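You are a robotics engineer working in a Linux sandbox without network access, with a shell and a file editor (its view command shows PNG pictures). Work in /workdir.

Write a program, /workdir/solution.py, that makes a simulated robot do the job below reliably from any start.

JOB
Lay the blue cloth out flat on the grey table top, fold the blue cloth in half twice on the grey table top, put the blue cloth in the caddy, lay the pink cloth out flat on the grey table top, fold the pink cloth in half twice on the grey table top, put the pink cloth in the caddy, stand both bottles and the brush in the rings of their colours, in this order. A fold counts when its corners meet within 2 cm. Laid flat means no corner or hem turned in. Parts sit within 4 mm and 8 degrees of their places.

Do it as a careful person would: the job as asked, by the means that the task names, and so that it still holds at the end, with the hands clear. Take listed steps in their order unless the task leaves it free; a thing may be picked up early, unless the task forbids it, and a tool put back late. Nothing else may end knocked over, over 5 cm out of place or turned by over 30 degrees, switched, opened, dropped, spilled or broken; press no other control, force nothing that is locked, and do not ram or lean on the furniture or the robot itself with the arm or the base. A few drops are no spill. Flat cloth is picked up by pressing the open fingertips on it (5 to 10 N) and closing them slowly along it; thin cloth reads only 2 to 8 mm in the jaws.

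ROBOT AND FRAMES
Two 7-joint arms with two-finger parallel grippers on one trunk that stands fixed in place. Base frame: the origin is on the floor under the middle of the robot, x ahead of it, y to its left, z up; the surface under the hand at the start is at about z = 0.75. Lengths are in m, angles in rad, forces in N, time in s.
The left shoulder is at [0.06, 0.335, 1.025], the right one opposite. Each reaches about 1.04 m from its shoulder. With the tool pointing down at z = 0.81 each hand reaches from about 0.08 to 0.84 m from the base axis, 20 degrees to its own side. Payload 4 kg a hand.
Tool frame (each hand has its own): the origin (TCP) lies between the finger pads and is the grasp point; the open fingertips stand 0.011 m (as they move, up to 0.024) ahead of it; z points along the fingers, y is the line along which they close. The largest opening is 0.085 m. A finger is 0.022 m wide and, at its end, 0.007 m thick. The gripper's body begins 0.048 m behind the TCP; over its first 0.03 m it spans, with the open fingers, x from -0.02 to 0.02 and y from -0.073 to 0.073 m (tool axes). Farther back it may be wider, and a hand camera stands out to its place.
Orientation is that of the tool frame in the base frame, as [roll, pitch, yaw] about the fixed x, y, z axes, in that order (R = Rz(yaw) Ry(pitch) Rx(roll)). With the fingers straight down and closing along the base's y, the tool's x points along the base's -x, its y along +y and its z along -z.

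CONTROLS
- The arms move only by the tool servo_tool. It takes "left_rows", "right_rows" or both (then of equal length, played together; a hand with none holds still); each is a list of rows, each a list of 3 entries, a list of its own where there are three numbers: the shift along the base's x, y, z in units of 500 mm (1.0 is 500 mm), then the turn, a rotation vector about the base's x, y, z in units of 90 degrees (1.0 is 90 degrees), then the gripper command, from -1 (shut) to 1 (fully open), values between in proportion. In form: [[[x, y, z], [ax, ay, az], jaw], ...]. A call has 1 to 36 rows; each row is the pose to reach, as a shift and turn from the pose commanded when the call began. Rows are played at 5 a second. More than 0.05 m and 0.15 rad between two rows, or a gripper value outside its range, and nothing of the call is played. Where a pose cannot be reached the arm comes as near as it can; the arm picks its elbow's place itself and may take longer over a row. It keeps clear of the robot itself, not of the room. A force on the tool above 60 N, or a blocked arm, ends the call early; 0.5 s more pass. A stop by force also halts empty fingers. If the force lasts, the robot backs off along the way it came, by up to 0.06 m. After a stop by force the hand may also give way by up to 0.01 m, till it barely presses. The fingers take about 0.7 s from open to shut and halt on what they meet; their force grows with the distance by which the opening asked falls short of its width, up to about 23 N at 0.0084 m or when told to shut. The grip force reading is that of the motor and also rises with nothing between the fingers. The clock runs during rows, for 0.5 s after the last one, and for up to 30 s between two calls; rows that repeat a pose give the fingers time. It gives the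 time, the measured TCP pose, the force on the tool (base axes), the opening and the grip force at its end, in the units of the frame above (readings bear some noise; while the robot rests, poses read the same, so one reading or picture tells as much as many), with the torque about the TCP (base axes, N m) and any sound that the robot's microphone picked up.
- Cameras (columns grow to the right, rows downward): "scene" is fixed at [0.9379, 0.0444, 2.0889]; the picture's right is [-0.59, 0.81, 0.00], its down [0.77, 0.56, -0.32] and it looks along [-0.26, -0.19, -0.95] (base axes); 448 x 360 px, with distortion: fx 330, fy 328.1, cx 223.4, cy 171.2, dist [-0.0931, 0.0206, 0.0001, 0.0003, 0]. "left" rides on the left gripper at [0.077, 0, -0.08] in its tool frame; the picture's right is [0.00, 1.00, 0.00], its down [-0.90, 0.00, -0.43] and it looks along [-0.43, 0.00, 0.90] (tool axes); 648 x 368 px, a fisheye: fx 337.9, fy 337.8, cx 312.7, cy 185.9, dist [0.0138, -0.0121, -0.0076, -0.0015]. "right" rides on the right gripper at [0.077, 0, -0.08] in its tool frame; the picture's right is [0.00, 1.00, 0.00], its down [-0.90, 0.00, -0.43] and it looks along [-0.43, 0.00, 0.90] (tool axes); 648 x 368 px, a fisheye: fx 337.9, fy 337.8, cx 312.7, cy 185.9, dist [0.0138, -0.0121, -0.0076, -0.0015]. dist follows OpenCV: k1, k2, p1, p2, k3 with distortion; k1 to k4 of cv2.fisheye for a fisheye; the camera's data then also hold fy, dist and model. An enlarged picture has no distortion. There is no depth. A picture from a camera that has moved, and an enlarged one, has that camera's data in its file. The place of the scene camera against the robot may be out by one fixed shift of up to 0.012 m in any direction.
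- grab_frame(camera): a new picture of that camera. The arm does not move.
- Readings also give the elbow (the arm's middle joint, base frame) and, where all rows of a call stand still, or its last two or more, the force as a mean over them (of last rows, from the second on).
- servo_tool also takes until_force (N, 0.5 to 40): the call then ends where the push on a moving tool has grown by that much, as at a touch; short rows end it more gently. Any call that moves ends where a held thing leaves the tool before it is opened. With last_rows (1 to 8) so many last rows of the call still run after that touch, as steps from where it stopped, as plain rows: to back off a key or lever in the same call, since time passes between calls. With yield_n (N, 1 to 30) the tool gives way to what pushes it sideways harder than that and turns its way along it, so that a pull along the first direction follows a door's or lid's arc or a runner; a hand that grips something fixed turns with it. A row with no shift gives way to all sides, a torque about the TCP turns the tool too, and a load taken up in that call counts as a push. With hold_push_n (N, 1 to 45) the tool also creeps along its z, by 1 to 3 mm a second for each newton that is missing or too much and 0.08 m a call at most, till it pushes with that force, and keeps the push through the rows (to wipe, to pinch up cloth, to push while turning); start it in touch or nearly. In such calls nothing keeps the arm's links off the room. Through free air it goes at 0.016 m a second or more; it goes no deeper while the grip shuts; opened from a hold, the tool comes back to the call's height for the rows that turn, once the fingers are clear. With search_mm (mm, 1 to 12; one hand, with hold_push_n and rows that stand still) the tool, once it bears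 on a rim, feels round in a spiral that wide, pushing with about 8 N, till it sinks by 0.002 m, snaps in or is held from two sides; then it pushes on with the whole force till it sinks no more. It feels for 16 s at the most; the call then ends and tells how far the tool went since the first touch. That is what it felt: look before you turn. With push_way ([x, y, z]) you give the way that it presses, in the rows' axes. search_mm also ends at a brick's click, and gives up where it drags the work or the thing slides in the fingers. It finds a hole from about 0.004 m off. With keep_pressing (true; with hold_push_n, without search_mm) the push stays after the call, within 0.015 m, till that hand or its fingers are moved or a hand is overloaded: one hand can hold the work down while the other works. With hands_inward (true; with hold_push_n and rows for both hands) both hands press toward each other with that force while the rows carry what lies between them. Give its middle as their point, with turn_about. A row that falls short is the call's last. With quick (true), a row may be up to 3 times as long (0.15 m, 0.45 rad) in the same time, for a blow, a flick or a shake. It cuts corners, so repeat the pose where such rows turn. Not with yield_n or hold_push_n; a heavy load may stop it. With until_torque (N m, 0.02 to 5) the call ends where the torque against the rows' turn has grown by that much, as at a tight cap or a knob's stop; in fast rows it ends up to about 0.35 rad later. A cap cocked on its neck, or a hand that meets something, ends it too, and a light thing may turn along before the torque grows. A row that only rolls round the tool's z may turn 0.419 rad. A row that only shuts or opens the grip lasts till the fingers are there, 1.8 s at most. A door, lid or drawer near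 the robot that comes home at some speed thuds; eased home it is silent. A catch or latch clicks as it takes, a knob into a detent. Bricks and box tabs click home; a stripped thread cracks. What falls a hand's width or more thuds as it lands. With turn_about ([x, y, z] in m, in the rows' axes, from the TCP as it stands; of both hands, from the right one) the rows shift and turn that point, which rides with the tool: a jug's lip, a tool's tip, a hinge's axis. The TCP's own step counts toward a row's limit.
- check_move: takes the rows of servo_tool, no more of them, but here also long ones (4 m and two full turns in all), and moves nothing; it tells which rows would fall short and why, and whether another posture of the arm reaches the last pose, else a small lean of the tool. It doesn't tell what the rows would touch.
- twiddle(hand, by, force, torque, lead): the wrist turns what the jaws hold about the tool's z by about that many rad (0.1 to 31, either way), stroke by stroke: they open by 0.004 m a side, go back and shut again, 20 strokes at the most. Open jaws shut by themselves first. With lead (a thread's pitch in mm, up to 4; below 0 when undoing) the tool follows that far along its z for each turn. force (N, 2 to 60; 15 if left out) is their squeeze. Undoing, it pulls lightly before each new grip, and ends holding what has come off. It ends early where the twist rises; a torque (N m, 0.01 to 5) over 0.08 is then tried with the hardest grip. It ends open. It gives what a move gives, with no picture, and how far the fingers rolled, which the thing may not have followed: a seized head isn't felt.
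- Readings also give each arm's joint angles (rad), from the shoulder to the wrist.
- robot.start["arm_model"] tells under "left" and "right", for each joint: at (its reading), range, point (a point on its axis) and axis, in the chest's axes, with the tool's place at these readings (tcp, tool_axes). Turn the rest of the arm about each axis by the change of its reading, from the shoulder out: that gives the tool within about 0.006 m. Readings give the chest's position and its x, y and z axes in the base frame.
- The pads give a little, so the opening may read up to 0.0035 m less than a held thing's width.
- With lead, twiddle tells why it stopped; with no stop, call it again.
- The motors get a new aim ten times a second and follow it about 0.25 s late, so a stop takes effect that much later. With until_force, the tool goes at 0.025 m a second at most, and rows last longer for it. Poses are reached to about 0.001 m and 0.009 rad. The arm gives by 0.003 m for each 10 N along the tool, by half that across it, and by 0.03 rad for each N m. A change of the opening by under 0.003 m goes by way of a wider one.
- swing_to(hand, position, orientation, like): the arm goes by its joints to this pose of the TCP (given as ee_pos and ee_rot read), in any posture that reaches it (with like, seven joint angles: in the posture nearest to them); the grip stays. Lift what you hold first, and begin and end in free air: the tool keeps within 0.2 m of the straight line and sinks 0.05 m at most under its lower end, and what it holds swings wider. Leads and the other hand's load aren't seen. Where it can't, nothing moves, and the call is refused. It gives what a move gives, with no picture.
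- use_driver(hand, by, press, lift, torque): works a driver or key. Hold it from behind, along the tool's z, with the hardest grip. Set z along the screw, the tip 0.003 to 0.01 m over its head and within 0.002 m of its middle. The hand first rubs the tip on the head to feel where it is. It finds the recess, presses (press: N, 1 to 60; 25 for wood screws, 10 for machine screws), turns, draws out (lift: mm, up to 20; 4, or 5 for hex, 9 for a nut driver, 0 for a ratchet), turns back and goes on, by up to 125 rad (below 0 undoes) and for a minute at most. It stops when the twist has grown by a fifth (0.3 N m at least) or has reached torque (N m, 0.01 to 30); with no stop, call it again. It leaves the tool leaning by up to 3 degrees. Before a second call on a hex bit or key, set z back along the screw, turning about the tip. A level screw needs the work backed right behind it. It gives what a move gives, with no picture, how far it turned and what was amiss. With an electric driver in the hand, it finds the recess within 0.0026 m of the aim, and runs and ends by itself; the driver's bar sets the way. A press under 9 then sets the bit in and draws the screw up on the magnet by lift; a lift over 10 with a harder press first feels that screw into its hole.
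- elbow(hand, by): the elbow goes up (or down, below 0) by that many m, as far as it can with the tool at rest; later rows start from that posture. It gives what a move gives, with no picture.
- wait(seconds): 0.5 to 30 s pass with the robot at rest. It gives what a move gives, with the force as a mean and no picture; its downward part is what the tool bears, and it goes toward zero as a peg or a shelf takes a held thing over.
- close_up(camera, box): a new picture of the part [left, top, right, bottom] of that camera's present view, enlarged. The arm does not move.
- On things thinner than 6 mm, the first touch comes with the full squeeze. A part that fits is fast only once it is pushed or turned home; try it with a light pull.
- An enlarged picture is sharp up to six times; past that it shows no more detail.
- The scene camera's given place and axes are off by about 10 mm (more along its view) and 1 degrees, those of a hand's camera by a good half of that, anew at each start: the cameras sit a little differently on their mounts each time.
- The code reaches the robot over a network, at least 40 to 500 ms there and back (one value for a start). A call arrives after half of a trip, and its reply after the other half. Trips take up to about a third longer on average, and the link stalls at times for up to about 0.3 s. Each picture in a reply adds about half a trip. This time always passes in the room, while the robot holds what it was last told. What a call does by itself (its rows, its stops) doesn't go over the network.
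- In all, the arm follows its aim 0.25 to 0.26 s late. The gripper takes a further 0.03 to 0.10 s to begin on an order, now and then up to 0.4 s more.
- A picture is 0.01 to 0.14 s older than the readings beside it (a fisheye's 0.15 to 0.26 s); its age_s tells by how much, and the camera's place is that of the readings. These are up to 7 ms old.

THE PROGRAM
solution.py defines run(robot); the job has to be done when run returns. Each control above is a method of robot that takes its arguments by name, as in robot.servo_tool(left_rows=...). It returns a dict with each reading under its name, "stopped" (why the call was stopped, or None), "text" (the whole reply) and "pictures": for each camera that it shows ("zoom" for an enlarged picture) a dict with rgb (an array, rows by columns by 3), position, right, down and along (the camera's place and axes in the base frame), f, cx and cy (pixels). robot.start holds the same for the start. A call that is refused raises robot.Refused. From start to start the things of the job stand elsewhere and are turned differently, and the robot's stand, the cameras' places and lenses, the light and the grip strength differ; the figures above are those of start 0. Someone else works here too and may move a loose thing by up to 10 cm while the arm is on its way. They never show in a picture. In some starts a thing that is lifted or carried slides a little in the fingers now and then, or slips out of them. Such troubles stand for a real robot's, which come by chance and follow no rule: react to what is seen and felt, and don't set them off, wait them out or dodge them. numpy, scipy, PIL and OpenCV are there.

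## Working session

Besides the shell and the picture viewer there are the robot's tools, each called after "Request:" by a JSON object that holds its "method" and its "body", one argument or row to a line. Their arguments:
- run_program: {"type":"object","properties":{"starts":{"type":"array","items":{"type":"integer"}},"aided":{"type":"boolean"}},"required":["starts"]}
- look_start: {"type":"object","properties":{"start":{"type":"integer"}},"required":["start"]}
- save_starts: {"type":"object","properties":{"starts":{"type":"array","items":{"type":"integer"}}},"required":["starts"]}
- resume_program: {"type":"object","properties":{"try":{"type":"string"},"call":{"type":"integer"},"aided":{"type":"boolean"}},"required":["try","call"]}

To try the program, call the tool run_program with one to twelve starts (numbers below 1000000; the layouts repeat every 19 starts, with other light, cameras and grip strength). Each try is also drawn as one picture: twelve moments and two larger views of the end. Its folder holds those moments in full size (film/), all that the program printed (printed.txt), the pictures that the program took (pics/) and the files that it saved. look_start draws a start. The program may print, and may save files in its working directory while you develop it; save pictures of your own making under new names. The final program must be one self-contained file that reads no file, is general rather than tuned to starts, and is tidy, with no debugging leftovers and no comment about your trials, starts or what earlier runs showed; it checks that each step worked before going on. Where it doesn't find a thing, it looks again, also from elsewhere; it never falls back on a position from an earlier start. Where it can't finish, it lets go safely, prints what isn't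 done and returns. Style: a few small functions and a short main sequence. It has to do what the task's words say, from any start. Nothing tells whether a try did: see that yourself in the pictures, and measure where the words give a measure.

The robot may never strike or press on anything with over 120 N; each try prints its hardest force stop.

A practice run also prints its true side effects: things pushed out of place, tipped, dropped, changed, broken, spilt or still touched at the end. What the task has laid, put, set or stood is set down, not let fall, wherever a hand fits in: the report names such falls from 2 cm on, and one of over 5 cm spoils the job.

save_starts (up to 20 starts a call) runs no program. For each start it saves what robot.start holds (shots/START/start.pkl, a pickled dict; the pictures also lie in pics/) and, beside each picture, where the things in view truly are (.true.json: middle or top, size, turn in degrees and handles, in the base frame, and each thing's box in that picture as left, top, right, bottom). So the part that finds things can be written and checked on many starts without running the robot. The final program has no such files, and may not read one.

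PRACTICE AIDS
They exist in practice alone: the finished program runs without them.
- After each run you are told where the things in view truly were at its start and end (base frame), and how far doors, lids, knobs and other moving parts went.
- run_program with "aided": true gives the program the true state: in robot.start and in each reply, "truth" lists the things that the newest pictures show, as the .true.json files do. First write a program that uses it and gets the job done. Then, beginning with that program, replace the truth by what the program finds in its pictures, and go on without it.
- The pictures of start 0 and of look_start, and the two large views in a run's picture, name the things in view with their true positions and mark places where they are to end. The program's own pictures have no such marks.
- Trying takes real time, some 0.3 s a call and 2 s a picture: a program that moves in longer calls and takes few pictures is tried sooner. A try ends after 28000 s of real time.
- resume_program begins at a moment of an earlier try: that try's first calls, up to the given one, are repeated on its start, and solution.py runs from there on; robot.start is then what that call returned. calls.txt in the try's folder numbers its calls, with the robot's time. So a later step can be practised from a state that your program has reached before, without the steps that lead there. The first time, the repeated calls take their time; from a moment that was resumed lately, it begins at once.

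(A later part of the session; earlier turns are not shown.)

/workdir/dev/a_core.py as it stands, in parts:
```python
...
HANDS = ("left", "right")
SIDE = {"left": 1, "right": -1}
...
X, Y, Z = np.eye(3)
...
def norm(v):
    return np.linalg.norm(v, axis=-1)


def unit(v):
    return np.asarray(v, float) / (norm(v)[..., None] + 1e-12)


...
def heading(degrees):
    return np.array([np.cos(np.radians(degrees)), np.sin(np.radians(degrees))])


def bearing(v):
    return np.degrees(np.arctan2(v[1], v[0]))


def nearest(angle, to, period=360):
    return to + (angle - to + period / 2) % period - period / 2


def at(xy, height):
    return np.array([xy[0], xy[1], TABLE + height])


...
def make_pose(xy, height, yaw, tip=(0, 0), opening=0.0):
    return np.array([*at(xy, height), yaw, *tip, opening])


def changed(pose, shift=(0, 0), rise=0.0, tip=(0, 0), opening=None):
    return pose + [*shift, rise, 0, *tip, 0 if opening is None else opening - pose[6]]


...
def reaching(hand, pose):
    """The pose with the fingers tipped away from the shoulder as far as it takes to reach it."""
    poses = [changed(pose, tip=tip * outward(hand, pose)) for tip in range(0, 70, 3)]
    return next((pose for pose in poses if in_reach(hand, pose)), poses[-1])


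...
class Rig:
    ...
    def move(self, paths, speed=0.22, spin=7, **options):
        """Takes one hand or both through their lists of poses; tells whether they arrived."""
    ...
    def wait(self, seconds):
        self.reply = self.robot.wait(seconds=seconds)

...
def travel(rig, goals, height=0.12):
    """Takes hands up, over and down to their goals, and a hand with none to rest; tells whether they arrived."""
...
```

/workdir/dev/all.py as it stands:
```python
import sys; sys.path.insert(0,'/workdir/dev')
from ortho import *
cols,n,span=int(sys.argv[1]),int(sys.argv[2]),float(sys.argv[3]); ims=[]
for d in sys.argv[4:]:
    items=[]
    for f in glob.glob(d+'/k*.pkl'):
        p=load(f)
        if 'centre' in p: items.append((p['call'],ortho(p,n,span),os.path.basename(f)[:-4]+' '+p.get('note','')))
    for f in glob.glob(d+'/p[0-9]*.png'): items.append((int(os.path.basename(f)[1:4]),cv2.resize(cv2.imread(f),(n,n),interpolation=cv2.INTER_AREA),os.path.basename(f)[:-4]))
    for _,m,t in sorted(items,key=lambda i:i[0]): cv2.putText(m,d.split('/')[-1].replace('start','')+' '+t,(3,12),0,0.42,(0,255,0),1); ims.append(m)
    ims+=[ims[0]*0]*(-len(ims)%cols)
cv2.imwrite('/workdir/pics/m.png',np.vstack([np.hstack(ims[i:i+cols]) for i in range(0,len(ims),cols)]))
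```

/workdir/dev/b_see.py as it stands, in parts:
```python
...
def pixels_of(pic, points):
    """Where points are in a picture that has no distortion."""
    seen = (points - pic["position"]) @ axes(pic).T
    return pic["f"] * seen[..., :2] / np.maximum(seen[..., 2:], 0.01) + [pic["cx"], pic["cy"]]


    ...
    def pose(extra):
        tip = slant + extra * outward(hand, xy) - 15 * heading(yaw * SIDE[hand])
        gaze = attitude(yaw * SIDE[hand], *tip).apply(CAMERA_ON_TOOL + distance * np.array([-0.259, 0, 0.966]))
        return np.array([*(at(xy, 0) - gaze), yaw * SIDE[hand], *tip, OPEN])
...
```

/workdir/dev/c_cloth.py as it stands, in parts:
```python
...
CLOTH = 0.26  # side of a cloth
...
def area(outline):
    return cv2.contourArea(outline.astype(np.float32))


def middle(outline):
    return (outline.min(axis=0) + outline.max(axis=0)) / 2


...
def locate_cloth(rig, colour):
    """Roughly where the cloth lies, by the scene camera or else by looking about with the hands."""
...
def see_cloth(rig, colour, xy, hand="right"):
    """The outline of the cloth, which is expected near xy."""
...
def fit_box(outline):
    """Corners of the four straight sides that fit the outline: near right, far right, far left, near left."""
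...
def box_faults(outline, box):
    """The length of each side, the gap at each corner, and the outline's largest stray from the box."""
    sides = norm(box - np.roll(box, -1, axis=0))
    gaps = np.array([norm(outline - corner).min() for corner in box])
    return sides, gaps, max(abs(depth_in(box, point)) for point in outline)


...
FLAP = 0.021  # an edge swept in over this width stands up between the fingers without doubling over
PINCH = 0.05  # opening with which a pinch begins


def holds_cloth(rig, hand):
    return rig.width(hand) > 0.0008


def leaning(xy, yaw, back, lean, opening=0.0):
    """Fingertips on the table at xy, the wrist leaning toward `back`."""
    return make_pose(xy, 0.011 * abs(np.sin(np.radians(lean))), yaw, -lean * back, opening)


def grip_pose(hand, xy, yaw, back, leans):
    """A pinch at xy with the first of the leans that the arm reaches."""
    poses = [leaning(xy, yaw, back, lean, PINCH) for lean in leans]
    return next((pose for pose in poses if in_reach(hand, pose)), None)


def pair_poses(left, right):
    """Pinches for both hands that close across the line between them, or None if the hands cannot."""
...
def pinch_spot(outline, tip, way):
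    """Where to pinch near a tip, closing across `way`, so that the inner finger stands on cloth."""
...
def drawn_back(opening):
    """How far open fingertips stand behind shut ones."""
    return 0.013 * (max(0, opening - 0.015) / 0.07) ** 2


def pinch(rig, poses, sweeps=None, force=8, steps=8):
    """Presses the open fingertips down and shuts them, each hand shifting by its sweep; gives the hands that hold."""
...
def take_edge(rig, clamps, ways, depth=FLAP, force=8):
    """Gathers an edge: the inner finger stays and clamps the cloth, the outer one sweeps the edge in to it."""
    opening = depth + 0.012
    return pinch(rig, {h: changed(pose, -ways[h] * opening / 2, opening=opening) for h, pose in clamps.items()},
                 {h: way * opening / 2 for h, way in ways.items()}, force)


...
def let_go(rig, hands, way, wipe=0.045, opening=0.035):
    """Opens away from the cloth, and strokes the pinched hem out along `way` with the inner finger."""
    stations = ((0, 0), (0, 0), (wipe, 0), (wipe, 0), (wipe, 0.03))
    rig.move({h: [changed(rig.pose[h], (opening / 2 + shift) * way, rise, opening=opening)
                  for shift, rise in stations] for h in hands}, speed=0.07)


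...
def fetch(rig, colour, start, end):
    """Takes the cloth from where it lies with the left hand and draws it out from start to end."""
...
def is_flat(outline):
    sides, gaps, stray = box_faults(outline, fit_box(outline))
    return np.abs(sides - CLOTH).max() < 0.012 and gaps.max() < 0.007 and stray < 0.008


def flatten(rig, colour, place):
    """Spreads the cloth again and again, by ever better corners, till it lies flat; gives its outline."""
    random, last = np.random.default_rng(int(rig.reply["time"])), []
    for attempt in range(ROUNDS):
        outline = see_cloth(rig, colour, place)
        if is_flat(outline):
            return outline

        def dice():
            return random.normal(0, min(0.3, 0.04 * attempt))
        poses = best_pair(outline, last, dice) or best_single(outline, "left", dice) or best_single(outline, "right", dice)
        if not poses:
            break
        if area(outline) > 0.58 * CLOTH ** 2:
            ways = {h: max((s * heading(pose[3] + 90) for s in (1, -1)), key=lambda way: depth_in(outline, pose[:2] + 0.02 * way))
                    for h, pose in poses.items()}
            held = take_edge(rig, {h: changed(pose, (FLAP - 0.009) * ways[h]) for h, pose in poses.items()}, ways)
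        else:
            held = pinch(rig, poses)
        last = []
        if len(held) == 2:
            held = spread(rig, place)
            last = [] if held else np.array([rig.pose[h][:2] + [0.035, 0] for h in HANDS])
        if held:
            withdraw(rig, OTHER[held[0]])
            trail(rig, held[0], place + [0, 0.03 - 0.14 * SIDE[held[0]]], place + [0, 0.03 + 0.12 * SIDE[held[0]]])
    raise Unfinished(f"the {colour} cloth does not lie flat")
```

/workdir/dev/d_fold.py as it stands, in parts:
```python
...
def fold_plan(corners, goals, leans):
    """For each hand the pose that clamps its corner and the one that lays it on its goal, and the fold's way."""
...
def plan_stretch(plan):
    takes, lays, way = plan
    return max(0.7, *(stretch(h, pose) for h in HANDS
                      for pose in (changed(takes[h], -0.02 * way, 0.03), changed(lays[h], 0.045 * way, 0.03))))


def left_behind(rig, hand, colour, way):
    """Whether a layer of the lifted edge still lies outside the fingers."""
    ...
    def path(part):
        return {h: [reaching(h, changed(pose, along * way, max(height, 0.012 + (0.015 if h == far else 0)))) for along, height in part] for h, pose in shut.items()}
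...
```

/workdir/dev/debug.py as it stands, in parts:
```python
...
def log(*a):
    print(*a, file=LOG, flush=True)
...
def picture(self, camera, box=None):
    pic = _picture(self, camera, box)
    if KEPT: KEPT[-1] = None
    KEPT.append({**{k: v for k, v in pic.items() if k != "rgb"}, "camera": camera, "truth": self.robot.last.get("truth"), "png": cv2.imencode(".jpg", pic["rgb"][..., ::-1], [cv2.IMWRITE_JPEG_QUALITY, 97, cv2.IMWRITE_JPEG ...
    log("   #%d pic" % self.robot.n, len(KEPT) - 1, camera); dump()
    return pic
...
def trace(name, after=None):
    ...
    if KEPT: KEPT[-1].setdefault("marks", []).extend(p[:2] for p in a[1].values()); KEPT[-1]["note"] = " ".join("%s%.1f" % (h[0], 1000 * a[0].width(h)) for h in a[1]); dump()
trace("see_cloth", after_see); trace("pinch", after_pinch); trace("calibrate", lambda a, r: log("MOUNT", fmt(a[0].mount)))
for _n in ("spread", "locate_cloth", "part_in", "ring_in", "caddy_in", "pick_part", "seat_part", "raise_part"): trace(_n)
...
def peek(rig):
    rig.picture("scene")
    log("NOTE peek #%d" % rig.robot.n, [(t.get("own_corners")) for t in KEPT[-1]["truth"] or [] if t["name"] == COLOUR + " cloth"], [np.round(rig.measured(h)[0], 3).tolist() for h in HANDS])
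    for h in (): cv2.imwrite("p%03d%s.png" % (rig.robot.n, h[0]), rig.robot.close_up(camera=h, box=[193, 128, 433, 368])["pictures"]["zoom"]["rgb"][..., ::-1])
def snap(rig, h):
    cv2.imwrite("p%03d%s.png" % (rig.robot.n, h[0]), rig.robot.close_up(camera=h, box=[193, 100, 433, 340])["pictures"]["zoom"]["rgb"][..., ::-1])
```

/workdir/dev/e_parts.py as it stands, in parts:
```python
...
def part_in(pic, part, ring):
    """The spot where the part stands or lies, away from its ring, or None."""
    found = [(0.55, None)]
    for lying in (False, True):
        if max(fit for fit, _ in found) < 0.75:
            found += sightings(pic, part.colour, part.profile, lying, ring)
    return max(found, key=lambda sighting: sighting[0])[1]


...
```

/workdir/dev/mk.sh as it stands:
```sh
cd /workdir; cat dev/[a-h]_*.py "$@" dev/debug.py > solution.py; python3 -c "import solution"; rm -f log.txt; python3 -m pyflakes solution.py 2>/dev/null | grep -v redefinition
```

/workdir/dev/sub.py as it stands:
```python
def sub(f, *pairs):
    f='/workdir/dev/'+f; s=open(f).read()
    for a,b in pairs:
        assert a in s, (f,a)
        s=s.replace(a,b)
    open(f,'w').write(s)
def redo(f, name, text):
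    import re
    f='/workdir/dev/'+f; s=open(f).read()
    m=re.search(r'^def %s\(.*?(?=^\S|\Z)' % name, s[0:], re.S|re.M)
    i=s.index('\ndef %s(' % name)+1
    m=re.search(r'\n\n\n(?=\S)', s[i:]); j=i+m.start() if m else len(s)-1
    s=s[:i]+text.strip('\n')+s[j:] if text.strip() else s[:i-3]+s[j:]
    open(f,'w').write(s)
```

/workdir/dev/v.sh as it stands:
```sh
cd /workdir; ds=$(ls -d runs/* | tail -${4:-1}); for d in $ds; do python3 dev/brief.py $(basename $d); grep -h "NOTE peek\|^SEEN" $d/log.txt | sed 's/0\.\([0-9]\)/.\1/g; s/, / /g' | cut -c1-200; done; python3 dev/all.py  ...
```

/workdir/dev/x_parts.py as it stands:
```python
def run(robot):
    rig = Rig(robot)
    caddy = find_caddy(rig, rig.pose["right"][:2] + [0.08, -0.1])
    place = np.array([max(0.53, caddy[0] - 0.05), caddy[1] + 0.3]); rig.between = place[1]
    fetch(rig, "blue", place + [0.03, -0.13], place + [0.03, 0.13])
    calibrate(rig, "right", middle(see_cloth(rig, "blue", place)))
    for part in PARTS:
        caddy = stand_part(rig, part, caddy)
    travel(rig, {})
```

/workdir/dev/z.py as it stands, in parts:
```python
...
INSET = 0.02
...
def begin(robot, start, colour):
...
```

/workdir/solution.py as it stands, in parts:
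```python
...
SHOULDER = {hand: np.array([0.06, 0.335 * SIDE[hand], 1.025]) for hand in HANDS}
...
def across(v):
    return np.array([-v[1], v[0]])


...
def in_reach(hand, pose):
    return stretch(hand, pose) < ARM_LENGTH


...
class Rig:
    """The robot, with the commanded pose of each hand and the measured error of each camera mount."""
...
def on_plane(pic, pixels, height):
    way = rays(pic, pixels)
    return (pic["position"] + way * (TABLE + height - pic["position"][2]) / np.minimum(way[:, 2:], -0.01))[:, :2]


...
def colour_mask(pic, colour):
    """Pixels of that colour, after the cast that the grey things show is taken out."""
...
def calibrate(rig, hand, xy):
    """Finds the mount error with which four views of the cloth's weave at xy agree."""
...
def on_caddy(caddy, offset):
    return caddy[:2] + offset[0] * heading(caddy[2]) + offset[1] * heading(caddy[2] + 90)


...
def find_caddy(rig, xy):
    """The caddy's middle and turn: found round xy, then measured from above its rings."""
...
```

View /workdir/pics/m.png

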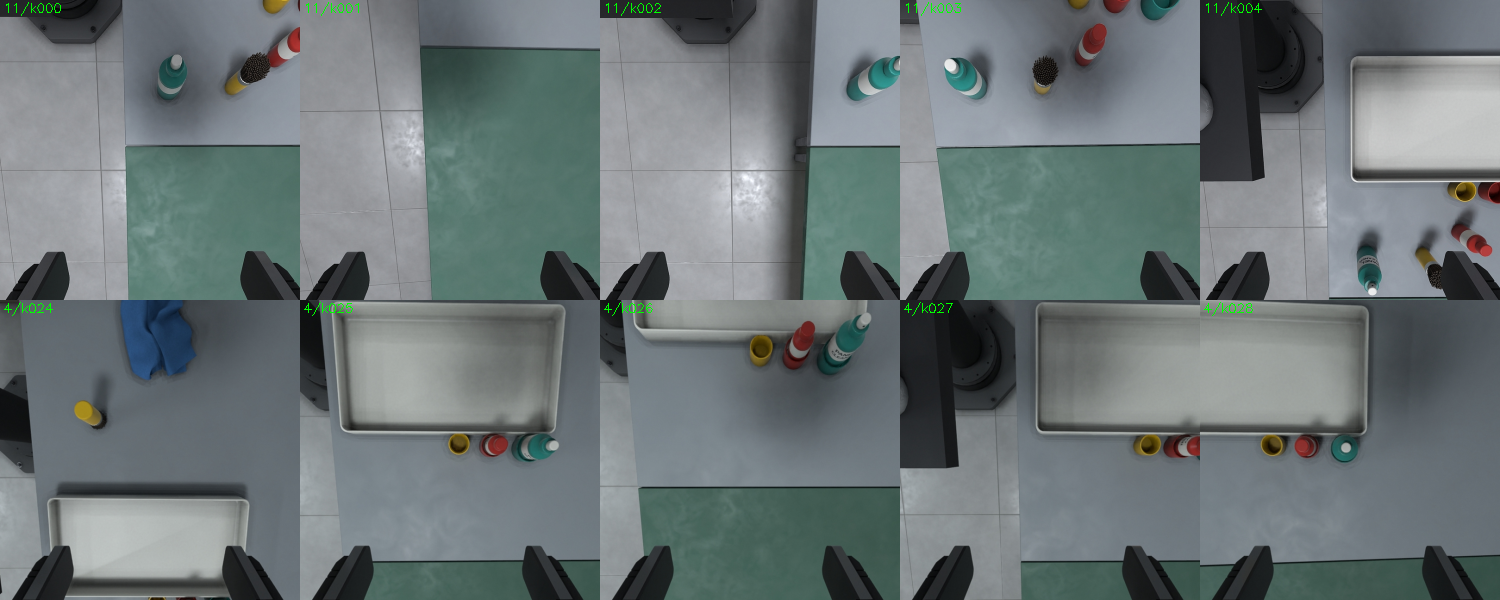

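```bash
cd /workdir; cp dev/x.py dev/x_parts.py; cp dev/d_fold.py dev/old/d_fold2.py; cp dev/c_cloth.py dev/old/c_cloth2.py; cp dev/y.py dev/old/y2.py; python3 - <<'EOF'
import sys; sys.path.insert(0,'/workdir/dev')
from sub import *
sub('e_parts.py',('''    return max(found, key=lambda sighting: sighting[0])[1]
''','''    spot = max(found, key=lambda sighting: sighting[0])[1]
    return toward_bristles(pic, spot) if part.name == "brush" and np.size(spot) == 3 else spot


def toward_bristles(pic, spot):
    """The spot of the lying brush, with its dark end as the top."""
    ends = np.array([at(spot[:2] + along * heading(spot[2]), 0.015) for along in (0.082, -0.022)])
    top, foot = (cv2.getRectSubPix(pic["rgb"], (9, 9), tuple(pixel)).mean() for pixel in pixels_of(pic, ends))
    return spot if top < foot else np.r_[spot[:2] + 0.06 * heading(spot[2]), spot[2] + 180]
'''))
EOF
cat > dev/y.py <<'EOF'
def spread(rig, place):
    """Lifts the cloth with both hands, pulls it taut and draws it onto the table over the front edge."""
    yaws = {hand: nearest(90, rig.pose[hand][3] - bearing(rig.pose["left"] - rig.pose["right"]) + 90, 180)
            for hand in HANDS}

    def poses(gap, *stations):
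        centre = place[1] + max(0, gap - 0.22) / 2
        leans = {h: 20 if abs(yaws[h]) < 180 and gap < 0.21 else 8 for h in HANDS}
        return {h: [reaching(h, make_pose((x, centre + SIDE[h] * gap / 2), height, yaws[h],
                                          (tip, -leans[h] * SIDE[h]))) for x, height, tip in stations] for h in HANDS}

    def apart():
        return norm(rig.pose["left"][:2] - rig.pose["right"][:2])
    top, far = (place[0] - 0.06, CLOTH + 0.03, 0), place[0] + CLOTH / 2
    if rig.move(poses(apart(), (place[0] - 0.04, 0.22, 0), top)):
        if apart() < 0.16:
            rig.wait(0.5)
        rig.move(poses(1.36 * CLOTH, top), speed=0.025, until_force=3)
    held = [hand for hand in HANDS if holds_cloth(rig, hand)]
    if len(held) == 2:
        rig.move(poses(apart() - 0.006, (rig.front - 0.05, 0.27, -15), (rig.front - 0.05, 0.18, -20), (far - 0.07, 0.026, 0), (far - 0.025, 0.006, 0)), speed=0.15)
        let_go(rig, HANDS, X[:2])
        return []
    return held
def crease(rig, hand, corner, way, back):
    clamp = grip_pose(hand, corner + 0.05 * way - 0.017 * back, nearest(bearing(back), 205 * SIDE[hand], 180), -X[:2], range(0, 30, 4))
    o = 0.038; p = changed(clamp, -way * o / 2, opening=o)
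    travel(rig, {hand: changed(p, rise=0.03)})
    rig.move({hand: [changed(p, rise=0.002 - drawn_back(o))]}, speed=0.07)
    rig.move({hand: [changed(rig.pose[hand], s * way * o / 2, drawn_back(o) - drawn_back((1 - s) * o), opening=(1 - s) * o) for s in (0, 0, *np.linspace(0, 1, 6), 1, 1, *np.linspace(1, 0, 6))]}, hold_push_n=10)
    rig.move({hand: [changed(p, rise=0.03)]}, speed=0.1); snap(rig, hand)
def release_path(pose, way, tilt):
    if tilt < 20:
        o, w = 0.024, FLAP + 0.012
        return [changed(pose, (o / 2 + s) * way, r, opening=o) for s, r in ((0, 0), (0, 0), (w, 0), (w, 0), (w, 0.03))]
    o = 0.014; c, s_ = heading(tilt) * o / 2
    return [changed(pose, (s - c) * way, r + s_, (tilt * way) * (r > 0) / 2, opening=o) for s, r in ((0, 0), (0, 0), (0.035, 0), (0.035, 0), (0.035, 0.03))]
def fold(rig, colour, plan, clear, tilts):
    takes, lays, way = plan
    log("NOTE plan %.3f" % plan_stretch(plan))
    take_edge(rig, takes, dict.fromkeys(HANDS, way), force=10)
    peek(rig); [left_behind(rig, h, colour, way) for h in HANDS]
    arc = ((0.2, 0.055), (0.5, 0.075), (0.8, 0.045), (1, 0.012), (1, 0))
    rig.move({h: [changed(takes[h] + share * (lays[h] - takes[h]), rise=height + clear, tip=-share * tilts[h] * way) for share, height in arc] for h in HANDS}, speed=0.1)
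    snap(rig, "left")
    rig.move({h: release_path(rig.pose[h], way, tilts[h]) for h in HANDS}, speed=0.07)
EOF
cat > dev/x.py <<'EOF'
def run(robot):
    rig, caddy, place, colour = begin(robot, 2, "pink"); rig.front = caddy[0] - 0.222
    place[0] = 0.57
    o = see_cloth(rig, colour, place); b = fit_box(o); w = unit(b[3] - b[0])
    pinch(rig, pair_poses(pinch_spot(o, b[3], -w), pinch_spot(o, b[0], w)))
    spread(rig, place)
    b = fit_box(see_cloth(rig, colour, place))
    crease(rig, "right", b[0], unit(b[3] - b[0]), unit(b[0] - b[1]))
    see_cloth(rig, colour, place)
    leans = sorted(itertools.product(range(-12, 37, 4), range(12, 37, 4)), key=sum)
    fold(rig, colour, min([fold_plan(b[[2, 1]], b[[3, 0]], l) for l in leans], key=plan_stretch), 0.008, dict.fromkeys(HANDS, 35))
    b = fit_box(see_cloth(rig, colour, place - [0.06, 0]))
EOF
sh dev/mk.sh dev/z.py dev/y.py dev/x.py
```

```text
(no output)
```

Request:
{"method": "resume_program", "body": {
  "try": "010_start2",
  "call": 67,
  "aided": true
}}

```text
start 2: the program ran to its end; ended at 215 s after 15 calls; force stops 0; side effects: none; picture: runs/041_start2/film.png
truly, at the start (base frame, m): blue cloth middle [0.361, 0.48, 0.768], its own corners [[0.378, 0.494, 0.751], [0.392, 0.423, 0.761], [0.373, 0.483, 0.801], [0.404, 0.559, 0.751]], 27% lying open; grey table top top [0.65, 0.1, 0.75], turned 90.0 degrees; caddy top [0.472, -0.165, 0.754], turned -90.0 degrees; pink cloth middle [0.599, 0.326, 0.767], its own corners [[0.555, 0.405, 0.751], [0.559, 0.308, 0.751], [0.698, 0.228, 0.751], [0.672, 0.368, 0.757]], 28% lying open; spray bottle middle [0.287, -0.34, 0.81], turned -95.0 degrees; polish bottle middle [0.52, -0.365, 0.795], turned 34.0 degrees; dusting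 brush middle [0.481, -0.429, 0.798], turned 127.0 degrees; panel caddy middle [0.472, -0.188, 0.77], turned -90.0 degrees
truly, at the end (base frame, m): blue cloth middle [0.361, 0.48, 0.768], its own corners [[0.378, 0.494, 0.751], [0.392, 0.423, 0.761], [0.373, 0.483, 0.801], [0.404, 0.559, 0.751]], 27% lying open; grey table top top [0.65, 0.1, 0.75], turned 90.0 degrees; caddy top [0.472, -0.165, 0.754], turned -90.0 degrees; pink cloth middle [0.515, 0.368, 0.769], its own corners [[0.493, 0.319, 0.762], [0.547, 0.367, 0.751], [0.451, 0.406, 0.751], [0.44, 0.419, 0.754]], 20% lying open; spray bottle middle [0.287, -0.34, 0.81], turned -95.0 degrees; polish bottle middle [0.52, -0.365, 0.795], turned 34.0 degrees; dusting brush middle [0.481, -0.429, 0.798], turned 127.0 degrees
```

```bash
cd /workdir; sh dev/v.sh 3 400 0.36; d=$(ls -d runs/* | tail -1); grep " spread \| fold \|TEXT" $d/log.txt | sed 's/F \[[^]]*\]//' | cut -c1-200
```

```text
041_start2 
  pink t=182 #3:98{93 z15} w2.3,0.0 2#15:21 (CRASH TypeError: 'NoneType' object is not subscriptable)
SEEN k000 #3 t=182 pink cover .98 [[258 250 254 268] [1 3 0 1] 9] [[.391 -.004 .762] [.643 .018 .751] [.633 .278 .751] [.387 .262 .765]] .93 .765
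SEEN k002 #15 t=215 pink cover .21 [[104 110 171 101] [1 9 18 14] 15] [[.493 .319 .762] [.547 .367 .751] [.451 .406 .751] [.44 .419 .754]] .2 .814
     TEXT left joints allow a turn about the tool's z of: [6.109, -2.443] | right joints allow a turn about the tool's z of: [1.745, -6.283] | stopped in row 2 (right hand): the held thing left the to
   #8 t=201 w49 spread left 0.510 0.256 1.040 270 0 -8 0.000 miss 1 w 0.0023  q 0.6 0.4 0.8 1.4 -0.4 1.5 -1.3 elb 0.24  
   #8 t=201 w49 spread right 0.510 0.025 1.040 -270 0 8 0.000 miss 2 w 0.0  q 1.1 0.8 1.4 1.0 -1.0 1.8 -1.7 elb -0.05  
   #9 t=207 w63 spread left 0.510 0.379 1.040 270 0 -8 0.000 miss 0 w 0.0023  q 0.3 0.4 0.9 1.4 -0.5 1.5 -1.0 elb 0.28  
   #9 t=207 w63 spread right 0.510 0.025 1.040 -270 0 8 0.000 miss 2 w 0.0  q 1.1 0.8 1.4 1.0 -1.0 1.8 -1.7 elb -0.04  
```

View /workdir/pics/m.png

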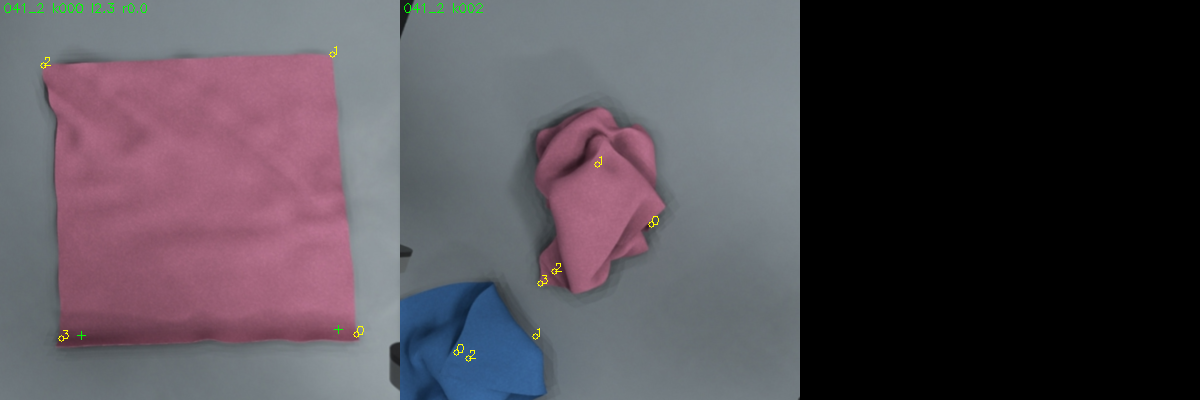

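```bash
cd /workdir; python3 - <<'EOF'
import sys; sys.path.insert(0,'/workdir/dev')
from sub import *
sub('x.py',('pinch(rig, pair_poses(pinch_spot(o, b[3], -w), pinch_spot(o, b[0], w)))','assert len(take_edge(rig, pair_poses(b[3] - 0.018 * w + [0.03, 0], b[0] + 0.018 * w + [0.03, 0]), dict.fromkeys(HANDS, X[:2]), 0.03)) == 2'))
EOF
sh dev/mk.sh dev/z.py dev/y.py dev/x.py
```

```text
(no output)
```

Request:
{"method": "resume_program", "body": {
  "try": "010_start2",
  "call": 67,
  "aided": true
}}

```text
start 2: the program ran to its end; ended at 266 s after 36 calls; force stops 0; side effects: none; picture: runs/042_start2/film.png
truly, at the start (base frame, m): blue cloth middle [0.361, 0.48, 0.768], its own corners [[0.378, 0.494, 0.751], [0.392, 0.423, 0.761], [0.373, 0.483, 0.801], [0.404, 0.559, 0.751]], 27% lying open; grey table top top [0.65, 0.1, 0.75], turned 90.0 degrees; caddy top [0.472, -0.165, 0.754], turned -90.0 degrees; pink cloth middle [0.599, 0.326, 0.767], its own corners [[0.555, 0.405, 0.751], [0.559, 0.308, 0.751], [0.698, 0.228, 0.751], [0.672, 0.368, 0.757]], 28% lying open; spray bottle middle [0.287, -0.34, 0.81], turned -95.0 degrees; polish bottle middle [0.52, -0.365, 0.795], turned 34.0 degrees; dusting brush middle [0.481, -0.429, 0.798], turned 127.0 degrees; panel caddy middle [0.472, -0.188, 0.77], turned -90.0 degrees
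truly, at the end (base frame, m): blue cloth middle [0.361, 0.48, 0.768], its own corners [[0.378, 0.494, 0.751], [0.392, 0.423, 0.761], [0.373, 0.483, 0.801], [0.404, 0.559, 0.751]], 27% lying open; grey table top top [0.65, 0.1, 0.75], turned 90.0 degrees; caddy top [0.472, -0.165, 0.754], turned -90.0 degrees; pink cloth middle [0.514, 0.174, 0.756], its own corners [[0.637, 0.14, 0.758], [0.431, 0.042, 0.753], [0.44, 0.303, 0.755], [0.459, 0.288, 0.767]], 56% lying open; spray bottle middle [0.287, -0.34, 0.81], turned -95.0 degrees; polish bottle middle [0.52, -0.365, 0.795], turned 34.0 degrees; dusting brush middle [0.481, -0.429, 0.798], turned 127.0 degrees; panel caddy middle [0.472, -0.188, 0.77], turned -90.0 degrees
```

```bash
cd /workdir; sh dev/v.sh 3 400 0.36; d=$(ls -d runs/* | tail -1); grep " spread \| fold \|TEXT" $d/log.txt | sed 's/F \[[^]]*\]//; s/[a-z]* joints allow[^|]*//g' | cut -c1-200 | tail -n +5
```

```text
042_start2 
  pink t=182 #3:98{93 z15} w1.6,1.5 !#11 let_go l m31  !#11 let_go r m32  1#14:100{96 z8} 2#22:98{95 z10} (plan 0.700) w1.9,0.0 (behind left 0) (behind right 813) !#30 fold l m22  !#32 fold l m40  !#32 fold r m39  Sl 6#36:58
SEEN k000 #3 t=182 pink cover .98 [[258 250 254 268] [1 3 0 1] 9] [[.391 -.004 .762] [.643 .018 .751] [.633 .278 .751] [.387 .262 .765]] .93 .765
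SEEN k001 #14 t=212 pink cover 1.00 [[261 267 252 257] [3 3 5 2] 7] [[.686 .012 .751] [.426 .039 .754] [.445 .301 .754] [.698 .265 .753]] .96 .758
SEEN k002 #22 t=226 pink cover .98 [[261 268 253 249] [2 3 6 3] 11] [[.681 .01 .751] [.424 .044 .752] [.446 .303 .758] [.698 .265 .753]] .95 .76
NOTE peek #27 [[[.681 .019 .76] [.425 .044 .752] [.445 .303 .755] [.674 .276 .768]]] [[.672 .261 .768] [.662 .033 .77]]
SEEN k006 #36 t=265 pink cover .58 [[211 110 289 423] [31 21 5 130] 38] [[.637 .14 .758] [.431 .042 .753] [.44 .303 .755] [.459 .288 .767]] .56 .777
   #10 t=204 w56 spread left 0.675 0.258 0.756 270 0 -8 0.000 miss 2 w 0.0016  q 0.3 1.1 0.6 1.2 -0.8 1.2 -1.2 elb 0.22  
   #10 t=204 w56 spread right 0.675 0.025 0.756 -270 0 8 0.000 miss 1 w 0.0015  q 0.7 1.3 1.1 0.7 -1.2 1.5 -1.7 elb -0.05  
     TEXT right hand out of reach, approached as far as the arm can: row 7 (row 7: joint 4 at its end (1 is at the shoulder); short by 0.011 m and 0.0 rad) | | 
   #30 t=241 w128 fold left 0.458 0.275 0.760 264 36 9 0.000 miss 22 w 0.0019  q 0.4 0.6 -0.0 2.5 -0.7 -0.6 -1.2 elb 0.23 NOTOK 
   #30 t=241 w128 fold right 0.440 0.058 0.760 -276 36 9 0.000 miss 11 w 0.0  q 1.4 0.8 0.5 2.1 -1.0 -0.2 -1.8 elb -0.03 NOTOK 
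     TEXT left hand out of reach, approached as far as the arm can: row 15 (row 15: joint 4 at its end (1 is at the shoulder); short by 0.012 m and 0.017 rad) | | 
   #32 t=243 w136 fold left 0.438 0.278 0.814 265 17 11 0.014 miss 40 w 0.0141  q -0.1 0.8 -0.8 2.5 -1.0 -1.0 -0.8 elb 0.37 NOTOK 
   #32 t=243 w136 fold right 0.410 0.062 0.806 -276 19 10 0.014 miss 39 w 0.014  q 1.5 0.8 0.6 2.1 -1.1 -0.1 -1.8 elb -0.03 NOTOK 
     TEXT left hand out of reach, approached as far as the arm can: row 4 (row 4: joint 4 at its end (1 is at the shoulder); short by 0.011 m and 0.0 rad) | | 
```

View /workdir/pics/m.png

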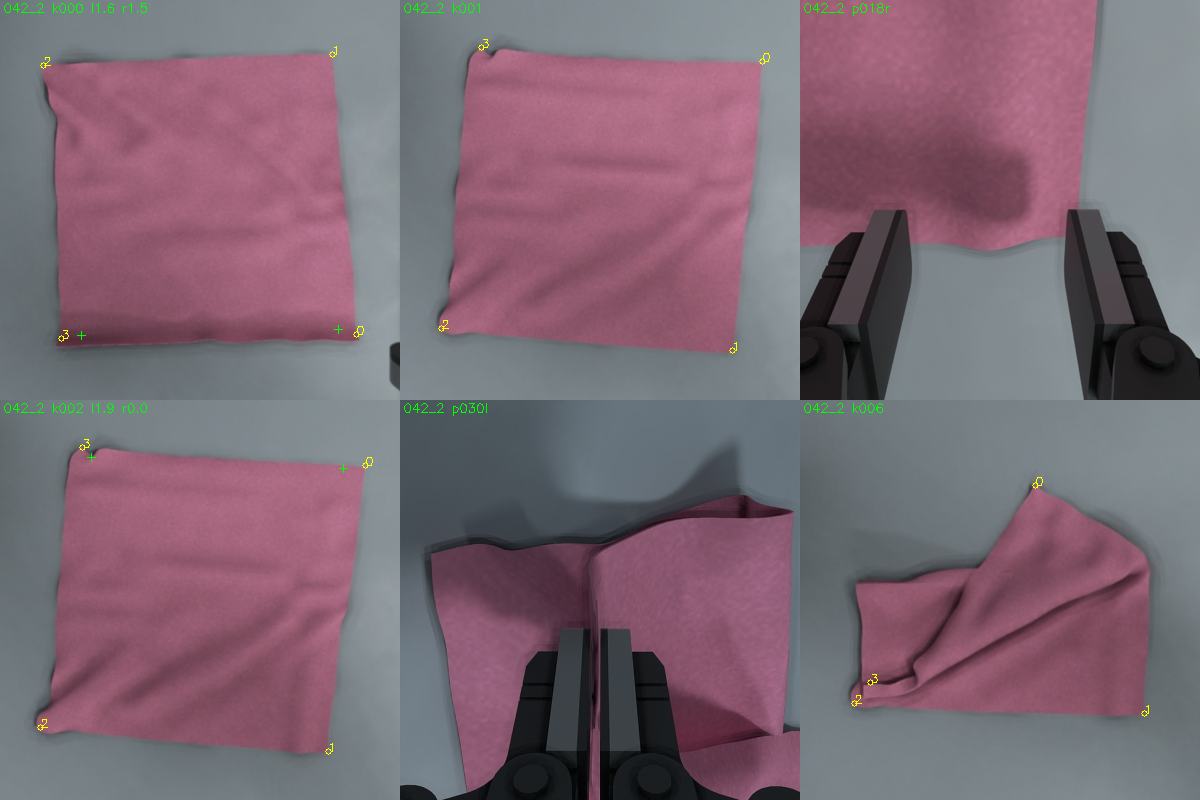

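```bash
cd /workdir; python3 - <<'EOF'
import sys; sys.path.insert(0,'/workdir/dev')
from sub import *
redo('c_cloth.py','pinch','''
def gather(rig, poses, sweeps, shares=SHUTTING):
    """Presses the open fingertips down and shuts them, each hand shifting by its sweep; gives the hands that hold."""
    rig.move({h: [changed(pose, rise=0.002 - drawn_back(pose[6]))] for h, pose in poses.items()}, speed=0.05)

    def closing(hand, share):
        pose = poses[hand]
        rise = rig.pose[hand][2] - pose[2] + drawn_back(pose[6]) - drawn_back((1 - share) * pose[6])
        return changed(pose, share * sweeps.get(hand, np.zeros(2)), rise, opening=(1 - share) * pose[6])
    rig.move({h: [closing(h, share) for share in shares] for h in poses}, hold_push_n=10 if sweeps else 8)
    rig.move({h: [changed(rig.pose[h], rise=0.025)] for h in poses}, speed=0.1)
    return [hand for hand in poses if holds_cloth(rig, hand)]


def approach(rig, poses):
    return travel(rig, {h: changed(pose, rise=0.03) for h, pose in poses.items()})


def pinch(rig, poses):
    return gather(rig, poses, {}) if approach(rig, poses) else []
''')
redo('c_cloth.py','take_edge','''
def sweeping(clamps, way, opening):
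    """Poses and sweeps with which the inner finger stays on its clamp while the outer one comes along `way`."""
    return ({h: changed(pose, -way * opening / 2, opening=opening) for h, pose in clamps.items()},
            dict.fromkeys(clamps, way * opening / 2))
''')
redo('c_cloth.py','let_go','''
def wiping(pose, way, wipe=0.045, opening=0.035):
    """A path that opens away from the cloth and strokes the pinched hem out along `way` with the inner finger."""
    stations = ((0, 0), (0, 0), (wipe, 0), (wipe, 0), (wipe, 0.03))
    return [changed(pose, (opening / 2 + shift) * way, rise, opening=opening) for shift, rise in stations]


def let_go(rig, hands, way):
    rig.move({hand: wiping(rig.pose[hand], way) for hand in hands}, speed=0.07)
''')
redo('c_cloth.py','spread','''
def spread(rig, place, front):
    """Lifts the cloth with both hands, pulls it taut and draws it onto the table over the front edge."""
    yaws = {hand: nearest(90, rig.pose[hand][3] - bearing(rig.pose["left"] - rig.pose["right"]) + 90, 180)
            for hand in HANDS}
    top, far = (place[0] - 0.06, CLOTH + 0.03, 0), place[0] + CLOTH / 2

    def pose(hand, gap, lean, x, height, tip):
        y = place[1] + max(0, gap - 0.22) / 2 + SIDE[hand] * gap / 2
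        return make_pose((x, y), height, yaws[hand], (tip, -lean * SIDE[hand]))

    def path(hand, gap, stations):
        leans = range(20 if abs(yaws[hand]) < 180 and gap < 0.21 else 8, 26, 2)
        lean = next((lean for lean in leans if in_reach(hand, pose(hand, gap, lean, far + 0.04, 0.04, 0))), 26)
        return [reaching(hand, pose(hand, gap, lean, *station)) for station in stations]

    def move(gap, *stations, **options):
        return rig.move({hand: path(hand, gap, stations) for hand in HANDS}, **options)

    def apart():
        return norm(rig.pose["left"][:2] - rig.pose["right"][:2])
    if move(apart(), (top[0], 0.22, 0), top):
        if apart() < 0.16:
            rig.wait(0.5)
        move(1.36 * CLOTH, top, speed=0.025, until_force=3)
    held = [hand for hand in HANDS if holds_cloth(rig, hand)]
    if len(held) == 2:
        move(apart() - 0.006, (front - 0.05, 0.27, -15), (front - 0.05, 0.18, -20),
             (far - 0.07, 0.026, 0), (far - 0.025, 0.006, 0), speed=0.15)
        let_go(rig, HANDS, X[:2])
        return []
    return held
''')
s=open('/workdir/dev/c_cloth.py').read()
a=s.index('        if area(outline) > 0.58'); b=s.index('        last = []\n        if len(held) == 2')
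s=s[:a]+'        held = pinch(rig, poses)\n'+s[b:]
open('/workdir/dev/c_cloth.py','w').write(s)
sub('c_cloth.py',('spread(rig, place)\n','spread(rig, place, front)\n'),('def flatten(rig, colour, place):','def flatten(rig, colour, place, front):'),('[:2] + [0.035, 0]','[:2] - [0.035, 0]'),
('PINCH = 0.05  # opening with which a pinch begins\n','PINCH = 0.05  # opening with which a pinch begins\nSHUTTING = (0, 0, *np.linspace(0, 1, 8), 1)\n'),
('< 0.012 and gaps.max() < 0.007 and stray < 0.008','< 0.014 and gaps.max() < 0.008 and stray < 0.01'))
sub('debug.py',('trace("pinch", after_pinch)','trace("gather", after_pinch)'))
EOF
cat > dev/d_fold.py <<'EOF'


# ---------------------------------------------------------------- folding and stowing

def left_behind(rig, hand, colour, way):
    """Whether a layer of the lifted edge still lies outside the fingers."""
    pic = rig.picture(hand, [213, 100, 413, 300])
    pixels = np.argwhere(colour_mask(pic, colour)[::4, ::4])[:, ::-1] * 4
    if not len(pixels):
        return False
    points = on_plane(pic, pixels, 0.003) - rig.pose[hand][:2]
    count = np.sum((points @ way < -0.008) & (norm(points) < 0.05))
    log("NOTE b", count)
    return count > 400


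def edge_grips(corners, way, leans):
    """For each hand a pose on the edge between the corners, a little in from its own one."""
    grips = {}
    for hand, corner, lean in zip(HANDS, corners, leans):
        back = across(way) * np.sign((corner - corners.mean(axis=0)) @ across(way))
        grips[hand] = leaning(corner - INSET * back, nearest(bearing(-back), 180 * SIDE[hand]), back, lean)
    return grips


def take_edge(rig, grips, way, depths, well_held):
    """Sweeps an edge into the fingers, deeper each time a hand fails; gives each hand's depth, or None."""
    taken = {}
    for depth in depths:
        poses, sweeps = sweeping({h: changed(grips[h], depth * way) for h in grips if h not in taken}, way, depth + 0.012)
        if depth == depths[0] and not approach(rig, poses):
            return None
        taken.update({hand: depth for hand in gather(rig, poses, sweeps) if well_held(hand)})
        if len(taken) == len(grips):
            return taken
    return None


def lay_over(rig, lays):
    """Carries the held edge in an arc to these poses; tells whether both hands kept it."""
    arc = ((0.2, 0.055), (0.5, 0.075), (0.8, 0.045), (1, 0.012), (1, 0))
    starts = {h: changed(rig.pose[h], rise=lays[h][2] - rig.pose[h][2]) for h in HANDS}
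    rig.move({h: [reaching(h, changed(starts[h] + share * (lays[h] - starts[h]), rise=rise)) for share, rise in arc]
              for h in HANDS}, speed=0.1)
    return all(holds_cloth(rig, hand) for hand in HANDS)


def lay_poses(corners, goals, way, leans, depths, height):
    """Where the hands must hold the edge for its corners to fall on the goals."""
    shrink = min(1, norm(corners[0] - corners[1]) / norm(goals[0] - goals[1]))
    grips = edge_grips(goals.mean(axis=0) + shrink * (goals - goals.mean(axis=0)), way, leans)
    return {h: changed(grips[h], (0.005 - depths[h]) * way, height) for h in HANDS}


def inward(box, ends):
    way = across(unit(box[ends[0]] - box[ends[1]]))
    return way * np.sign(way @ (box.mean(axis=0) - box[ends[0]]))


def ripple(rig, box):
    """Pinches the near right corner and smooths it again, so that it rises with the upper layer in the second fold."""
    way = inward(box, (0, 1))
    clamp = changed(edge_grips(box[[0, 1]], way, (0, 0))["left"], 0.05 * way)
    poses, sweeps = sweeping({"left": clamp}, way, 0.038)
    if approach(rig, poses):
        gather(rig, poses, sweeps, (*SHUTTING, *np.linspace(1, RIPPLE, 6)))


def first_fold(rig, box):
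    """Lays the far hem on the near one."""
    way, corners = inward(box, (2, 1)), box[[2, 1]]
    leans = [next((lean for lean in range(4, 28, 4)
                   if in_reach(h, changed(edge_grips(corners, way, (lean, lean))[h], -0.01 * way, 0.03))), 28) for h in HANDS]
    depths = take_edge(rig, edge_grips(corners, way, leans), way, (FLAP, 0.024, 0.03), lambda hand: True)
    way = -inward(box, (3, 0))
    if depths and lay_over(rig, lay_poses(corners, box[[3, 0]], way, leans, depths, 0.006)):
        return rig.move({h: wiping(rig.pose[h], way, depths[h] + 0.012, 0.024) for h in HANDS}, speed=0.07)
    return False


def second_fold(rig, colour, box):
    """Lays the strip's right end on its left one; the left hand tips over, so that the corners come to lie flat."""
    way, corners = inward(box, (0, 1)), box[[0, 1]]
    depths = take_edge(rig, edge_grips(corners, way, (10, 10)), way, (FLAP, 0.027, 0.034),
                       lambda hand: hand == "right" or not left_behind(rig, hand, colour, way))
    if not depths:
        return False
    peek(rig)
    way = -inward(box, (3, 2))
    lays = lay_poses(corners, box[[3, 2]], way, (4, 0), depths, 0.01)
    lays["left"] = changed(lays["left"], tip=-TILT * way)
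    lays["right"][4:6] = reaching("right", changed(lays["right"], 0.05 * way, 0.03))[4:6]
    if not lay_over(rig, lays):
        return False
    snap(rig, "left")
    slid = changed(rig.pose["left"], -0.012 * way, 0.0045)
    return rig.move({"left": wiping(slid, way, 0.04, 0.014), "right": wiping(rig.pose["right"], way, 0.033, 0.024)}, speed=0.07)


def stow(rig, box, caddy, along):
    """Takes the folded cloth by its last fold and draws it over the caddy's rim, to lie that far along the caddy."""
    way = inward(box, (0, 1))
    grip = make_pose(box[:2].mean(axis=0), 0, nearest(bearing(way) + 90, -180))
    grip[4:6] = grip_pose("right", grip[:2] + 0.04 * way, grip[3], across(way), range(0, 40, 4))[4:6]
    if not take_edge(rig, {"right": grip}, way, (0.025, 0.03, 0.035), lambda hand: True):
        return False
    stations = ((0.2, 0.15), (0.14, 0.13), (0.06, 0.115), (-0.03, 0.035), (-0.045, 0.014))
    path = [changed(rig.pose["right"], 0.03 * way, 0.05), changed(rig.pose["right"], 0.04 * way, 0.13),
            *(make_pose(on_caddy(caddy, (along, side)), height, nearest(caddy[2], -180, 180)) for side, height in stations)]
    rig.move({"right": [reaching("right", pose) for pose in path]}, speed=0.1)
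    pose = changed(rig.pose["right"], opening=0.022)
    return rig.move({"right": [pose, pose, pose, changed(pose, rise=0.05)]}, speed=0.05)


def is_folded(outline, width):
    """Whether the outline is a clean box half a cloth deep and that wide."""
    sides, gaps, stray = box_faults(outline, fit_box(outline))
    return np.abs(sides - [CLOTH / 2, width] * 2).max() < 0.022 and stray < 0.02


def fold_and_stow(rig, colour, place, caddy, along):
    box = fit_box(flatten(rig, colour, place, caddy[0] - 0.222))
    ripple(rig, box)
    first_fold(rig, fit_box(see_cloth(rig, colour, place)))
    outline = see_cloth(rig, colour, place - [CLOTH / 4, 0])
    if not is_folded(outline, CLOTH):
        return False
    second_fold(rig, colour, fit_box(outline))
    outline = see_cloth(rig, colour, place + [-CLOTH / 4, CLOTH / 4])
    if not is_folded(outline, CLOTH / 2):
        return False
    stow(rig, fit_box(outline), caddy, along)
    return is_folded(see_cloth(rig, colour, on_caddy(caddy, (along, 0))), CLOTH / 2)
EOF
cat >> dev/z.py <<'EOF'
RIPPLE, TILT = 0.1, 38
EOF
grep -n -A22 "^def run" runs/019_start2/solution.py | head -24
cat > dev/x.py <<'EOF'
def run(robot):
    global COLOUR
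    rig = Rig(robot)
    caddy = find_caddy(rig, SHOULDER["right"][:2] + [0.55, 0])
    place = np.array([max(0.52, caddy[0] - 0.06), caddy[1] + 0.3]); rig.between = place[1]
    if locate_cloth(rig, "pink")[1] < place[1] + 0.3:
        fetch(rig, "pink", caddy[:2] + [0.25, 0.69], caddy[:2] + [0.06, 0.69])
    COLOUR = "blue"
    fetch(rig, "blue", place + [0, -0.13], place + [0, 0.13])
    xy = middle(see_cloth(rig, "blue", place))
    for hand in HANDS:
        calibrate(rig, hand, xy)
    fold_and_stow(rig, "blue", place, find_caddy(rig, caddy[:2]), 0.082)
EOF
cp dev/x.py dev/x_blue.py; sh dev/mk.sh dev/z.py dev/x.py
```

```text
650:def run(robot):
651-    global COLOUR
652-    rig = Rig(robot)
653-    caddy = np.array(truth("caddy", robot.start["truth"])["top"][:2])
654-    place = np.array([max(0.53, caddy[0] - 0.05), caddy[1] + 0.3]); rig.between = place[1]
655-    if locate_cloth(rig, "pink")[1] < place[1] + 0.3:
656-        fetch(rig, "pink", caddy + [0.25, 0.69], caddy + [0.06, 0.69])
657-    for colour, axis in (("blue", X[:2]), ("pink", -X[:2])):
658-        COLOUR = colour
659-        fetch(rig, colour, place + [0.03, -0.13], place + [0.03, 0.13])
660-        if not rig.mount:
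661-            xy = middle(see_cloth(rig, colour, place))
662-            for hand in HANDS: calibrate(rig, hand, xy)
663-        box = fit_box(flatten(rig, colour, place))
664-        first_fold(rig, colour, box)
665-        strip = fit_box(see_cloth(rig, colour, place + [0.065, 0]))
666-        second_fold(rig, colour, strip)
667-        box = fit_box(see_cloth(rig, colour, place + [0.065, 0]))
668-        stow(rig, box, unit(box.mean(axis=0) - strip.mean(axis=0)), caddy, axis)
669-        see_cloth(rig, colour, caddy + 0.08 * axis)
670-
671-
672-# ---- practice only
--
```

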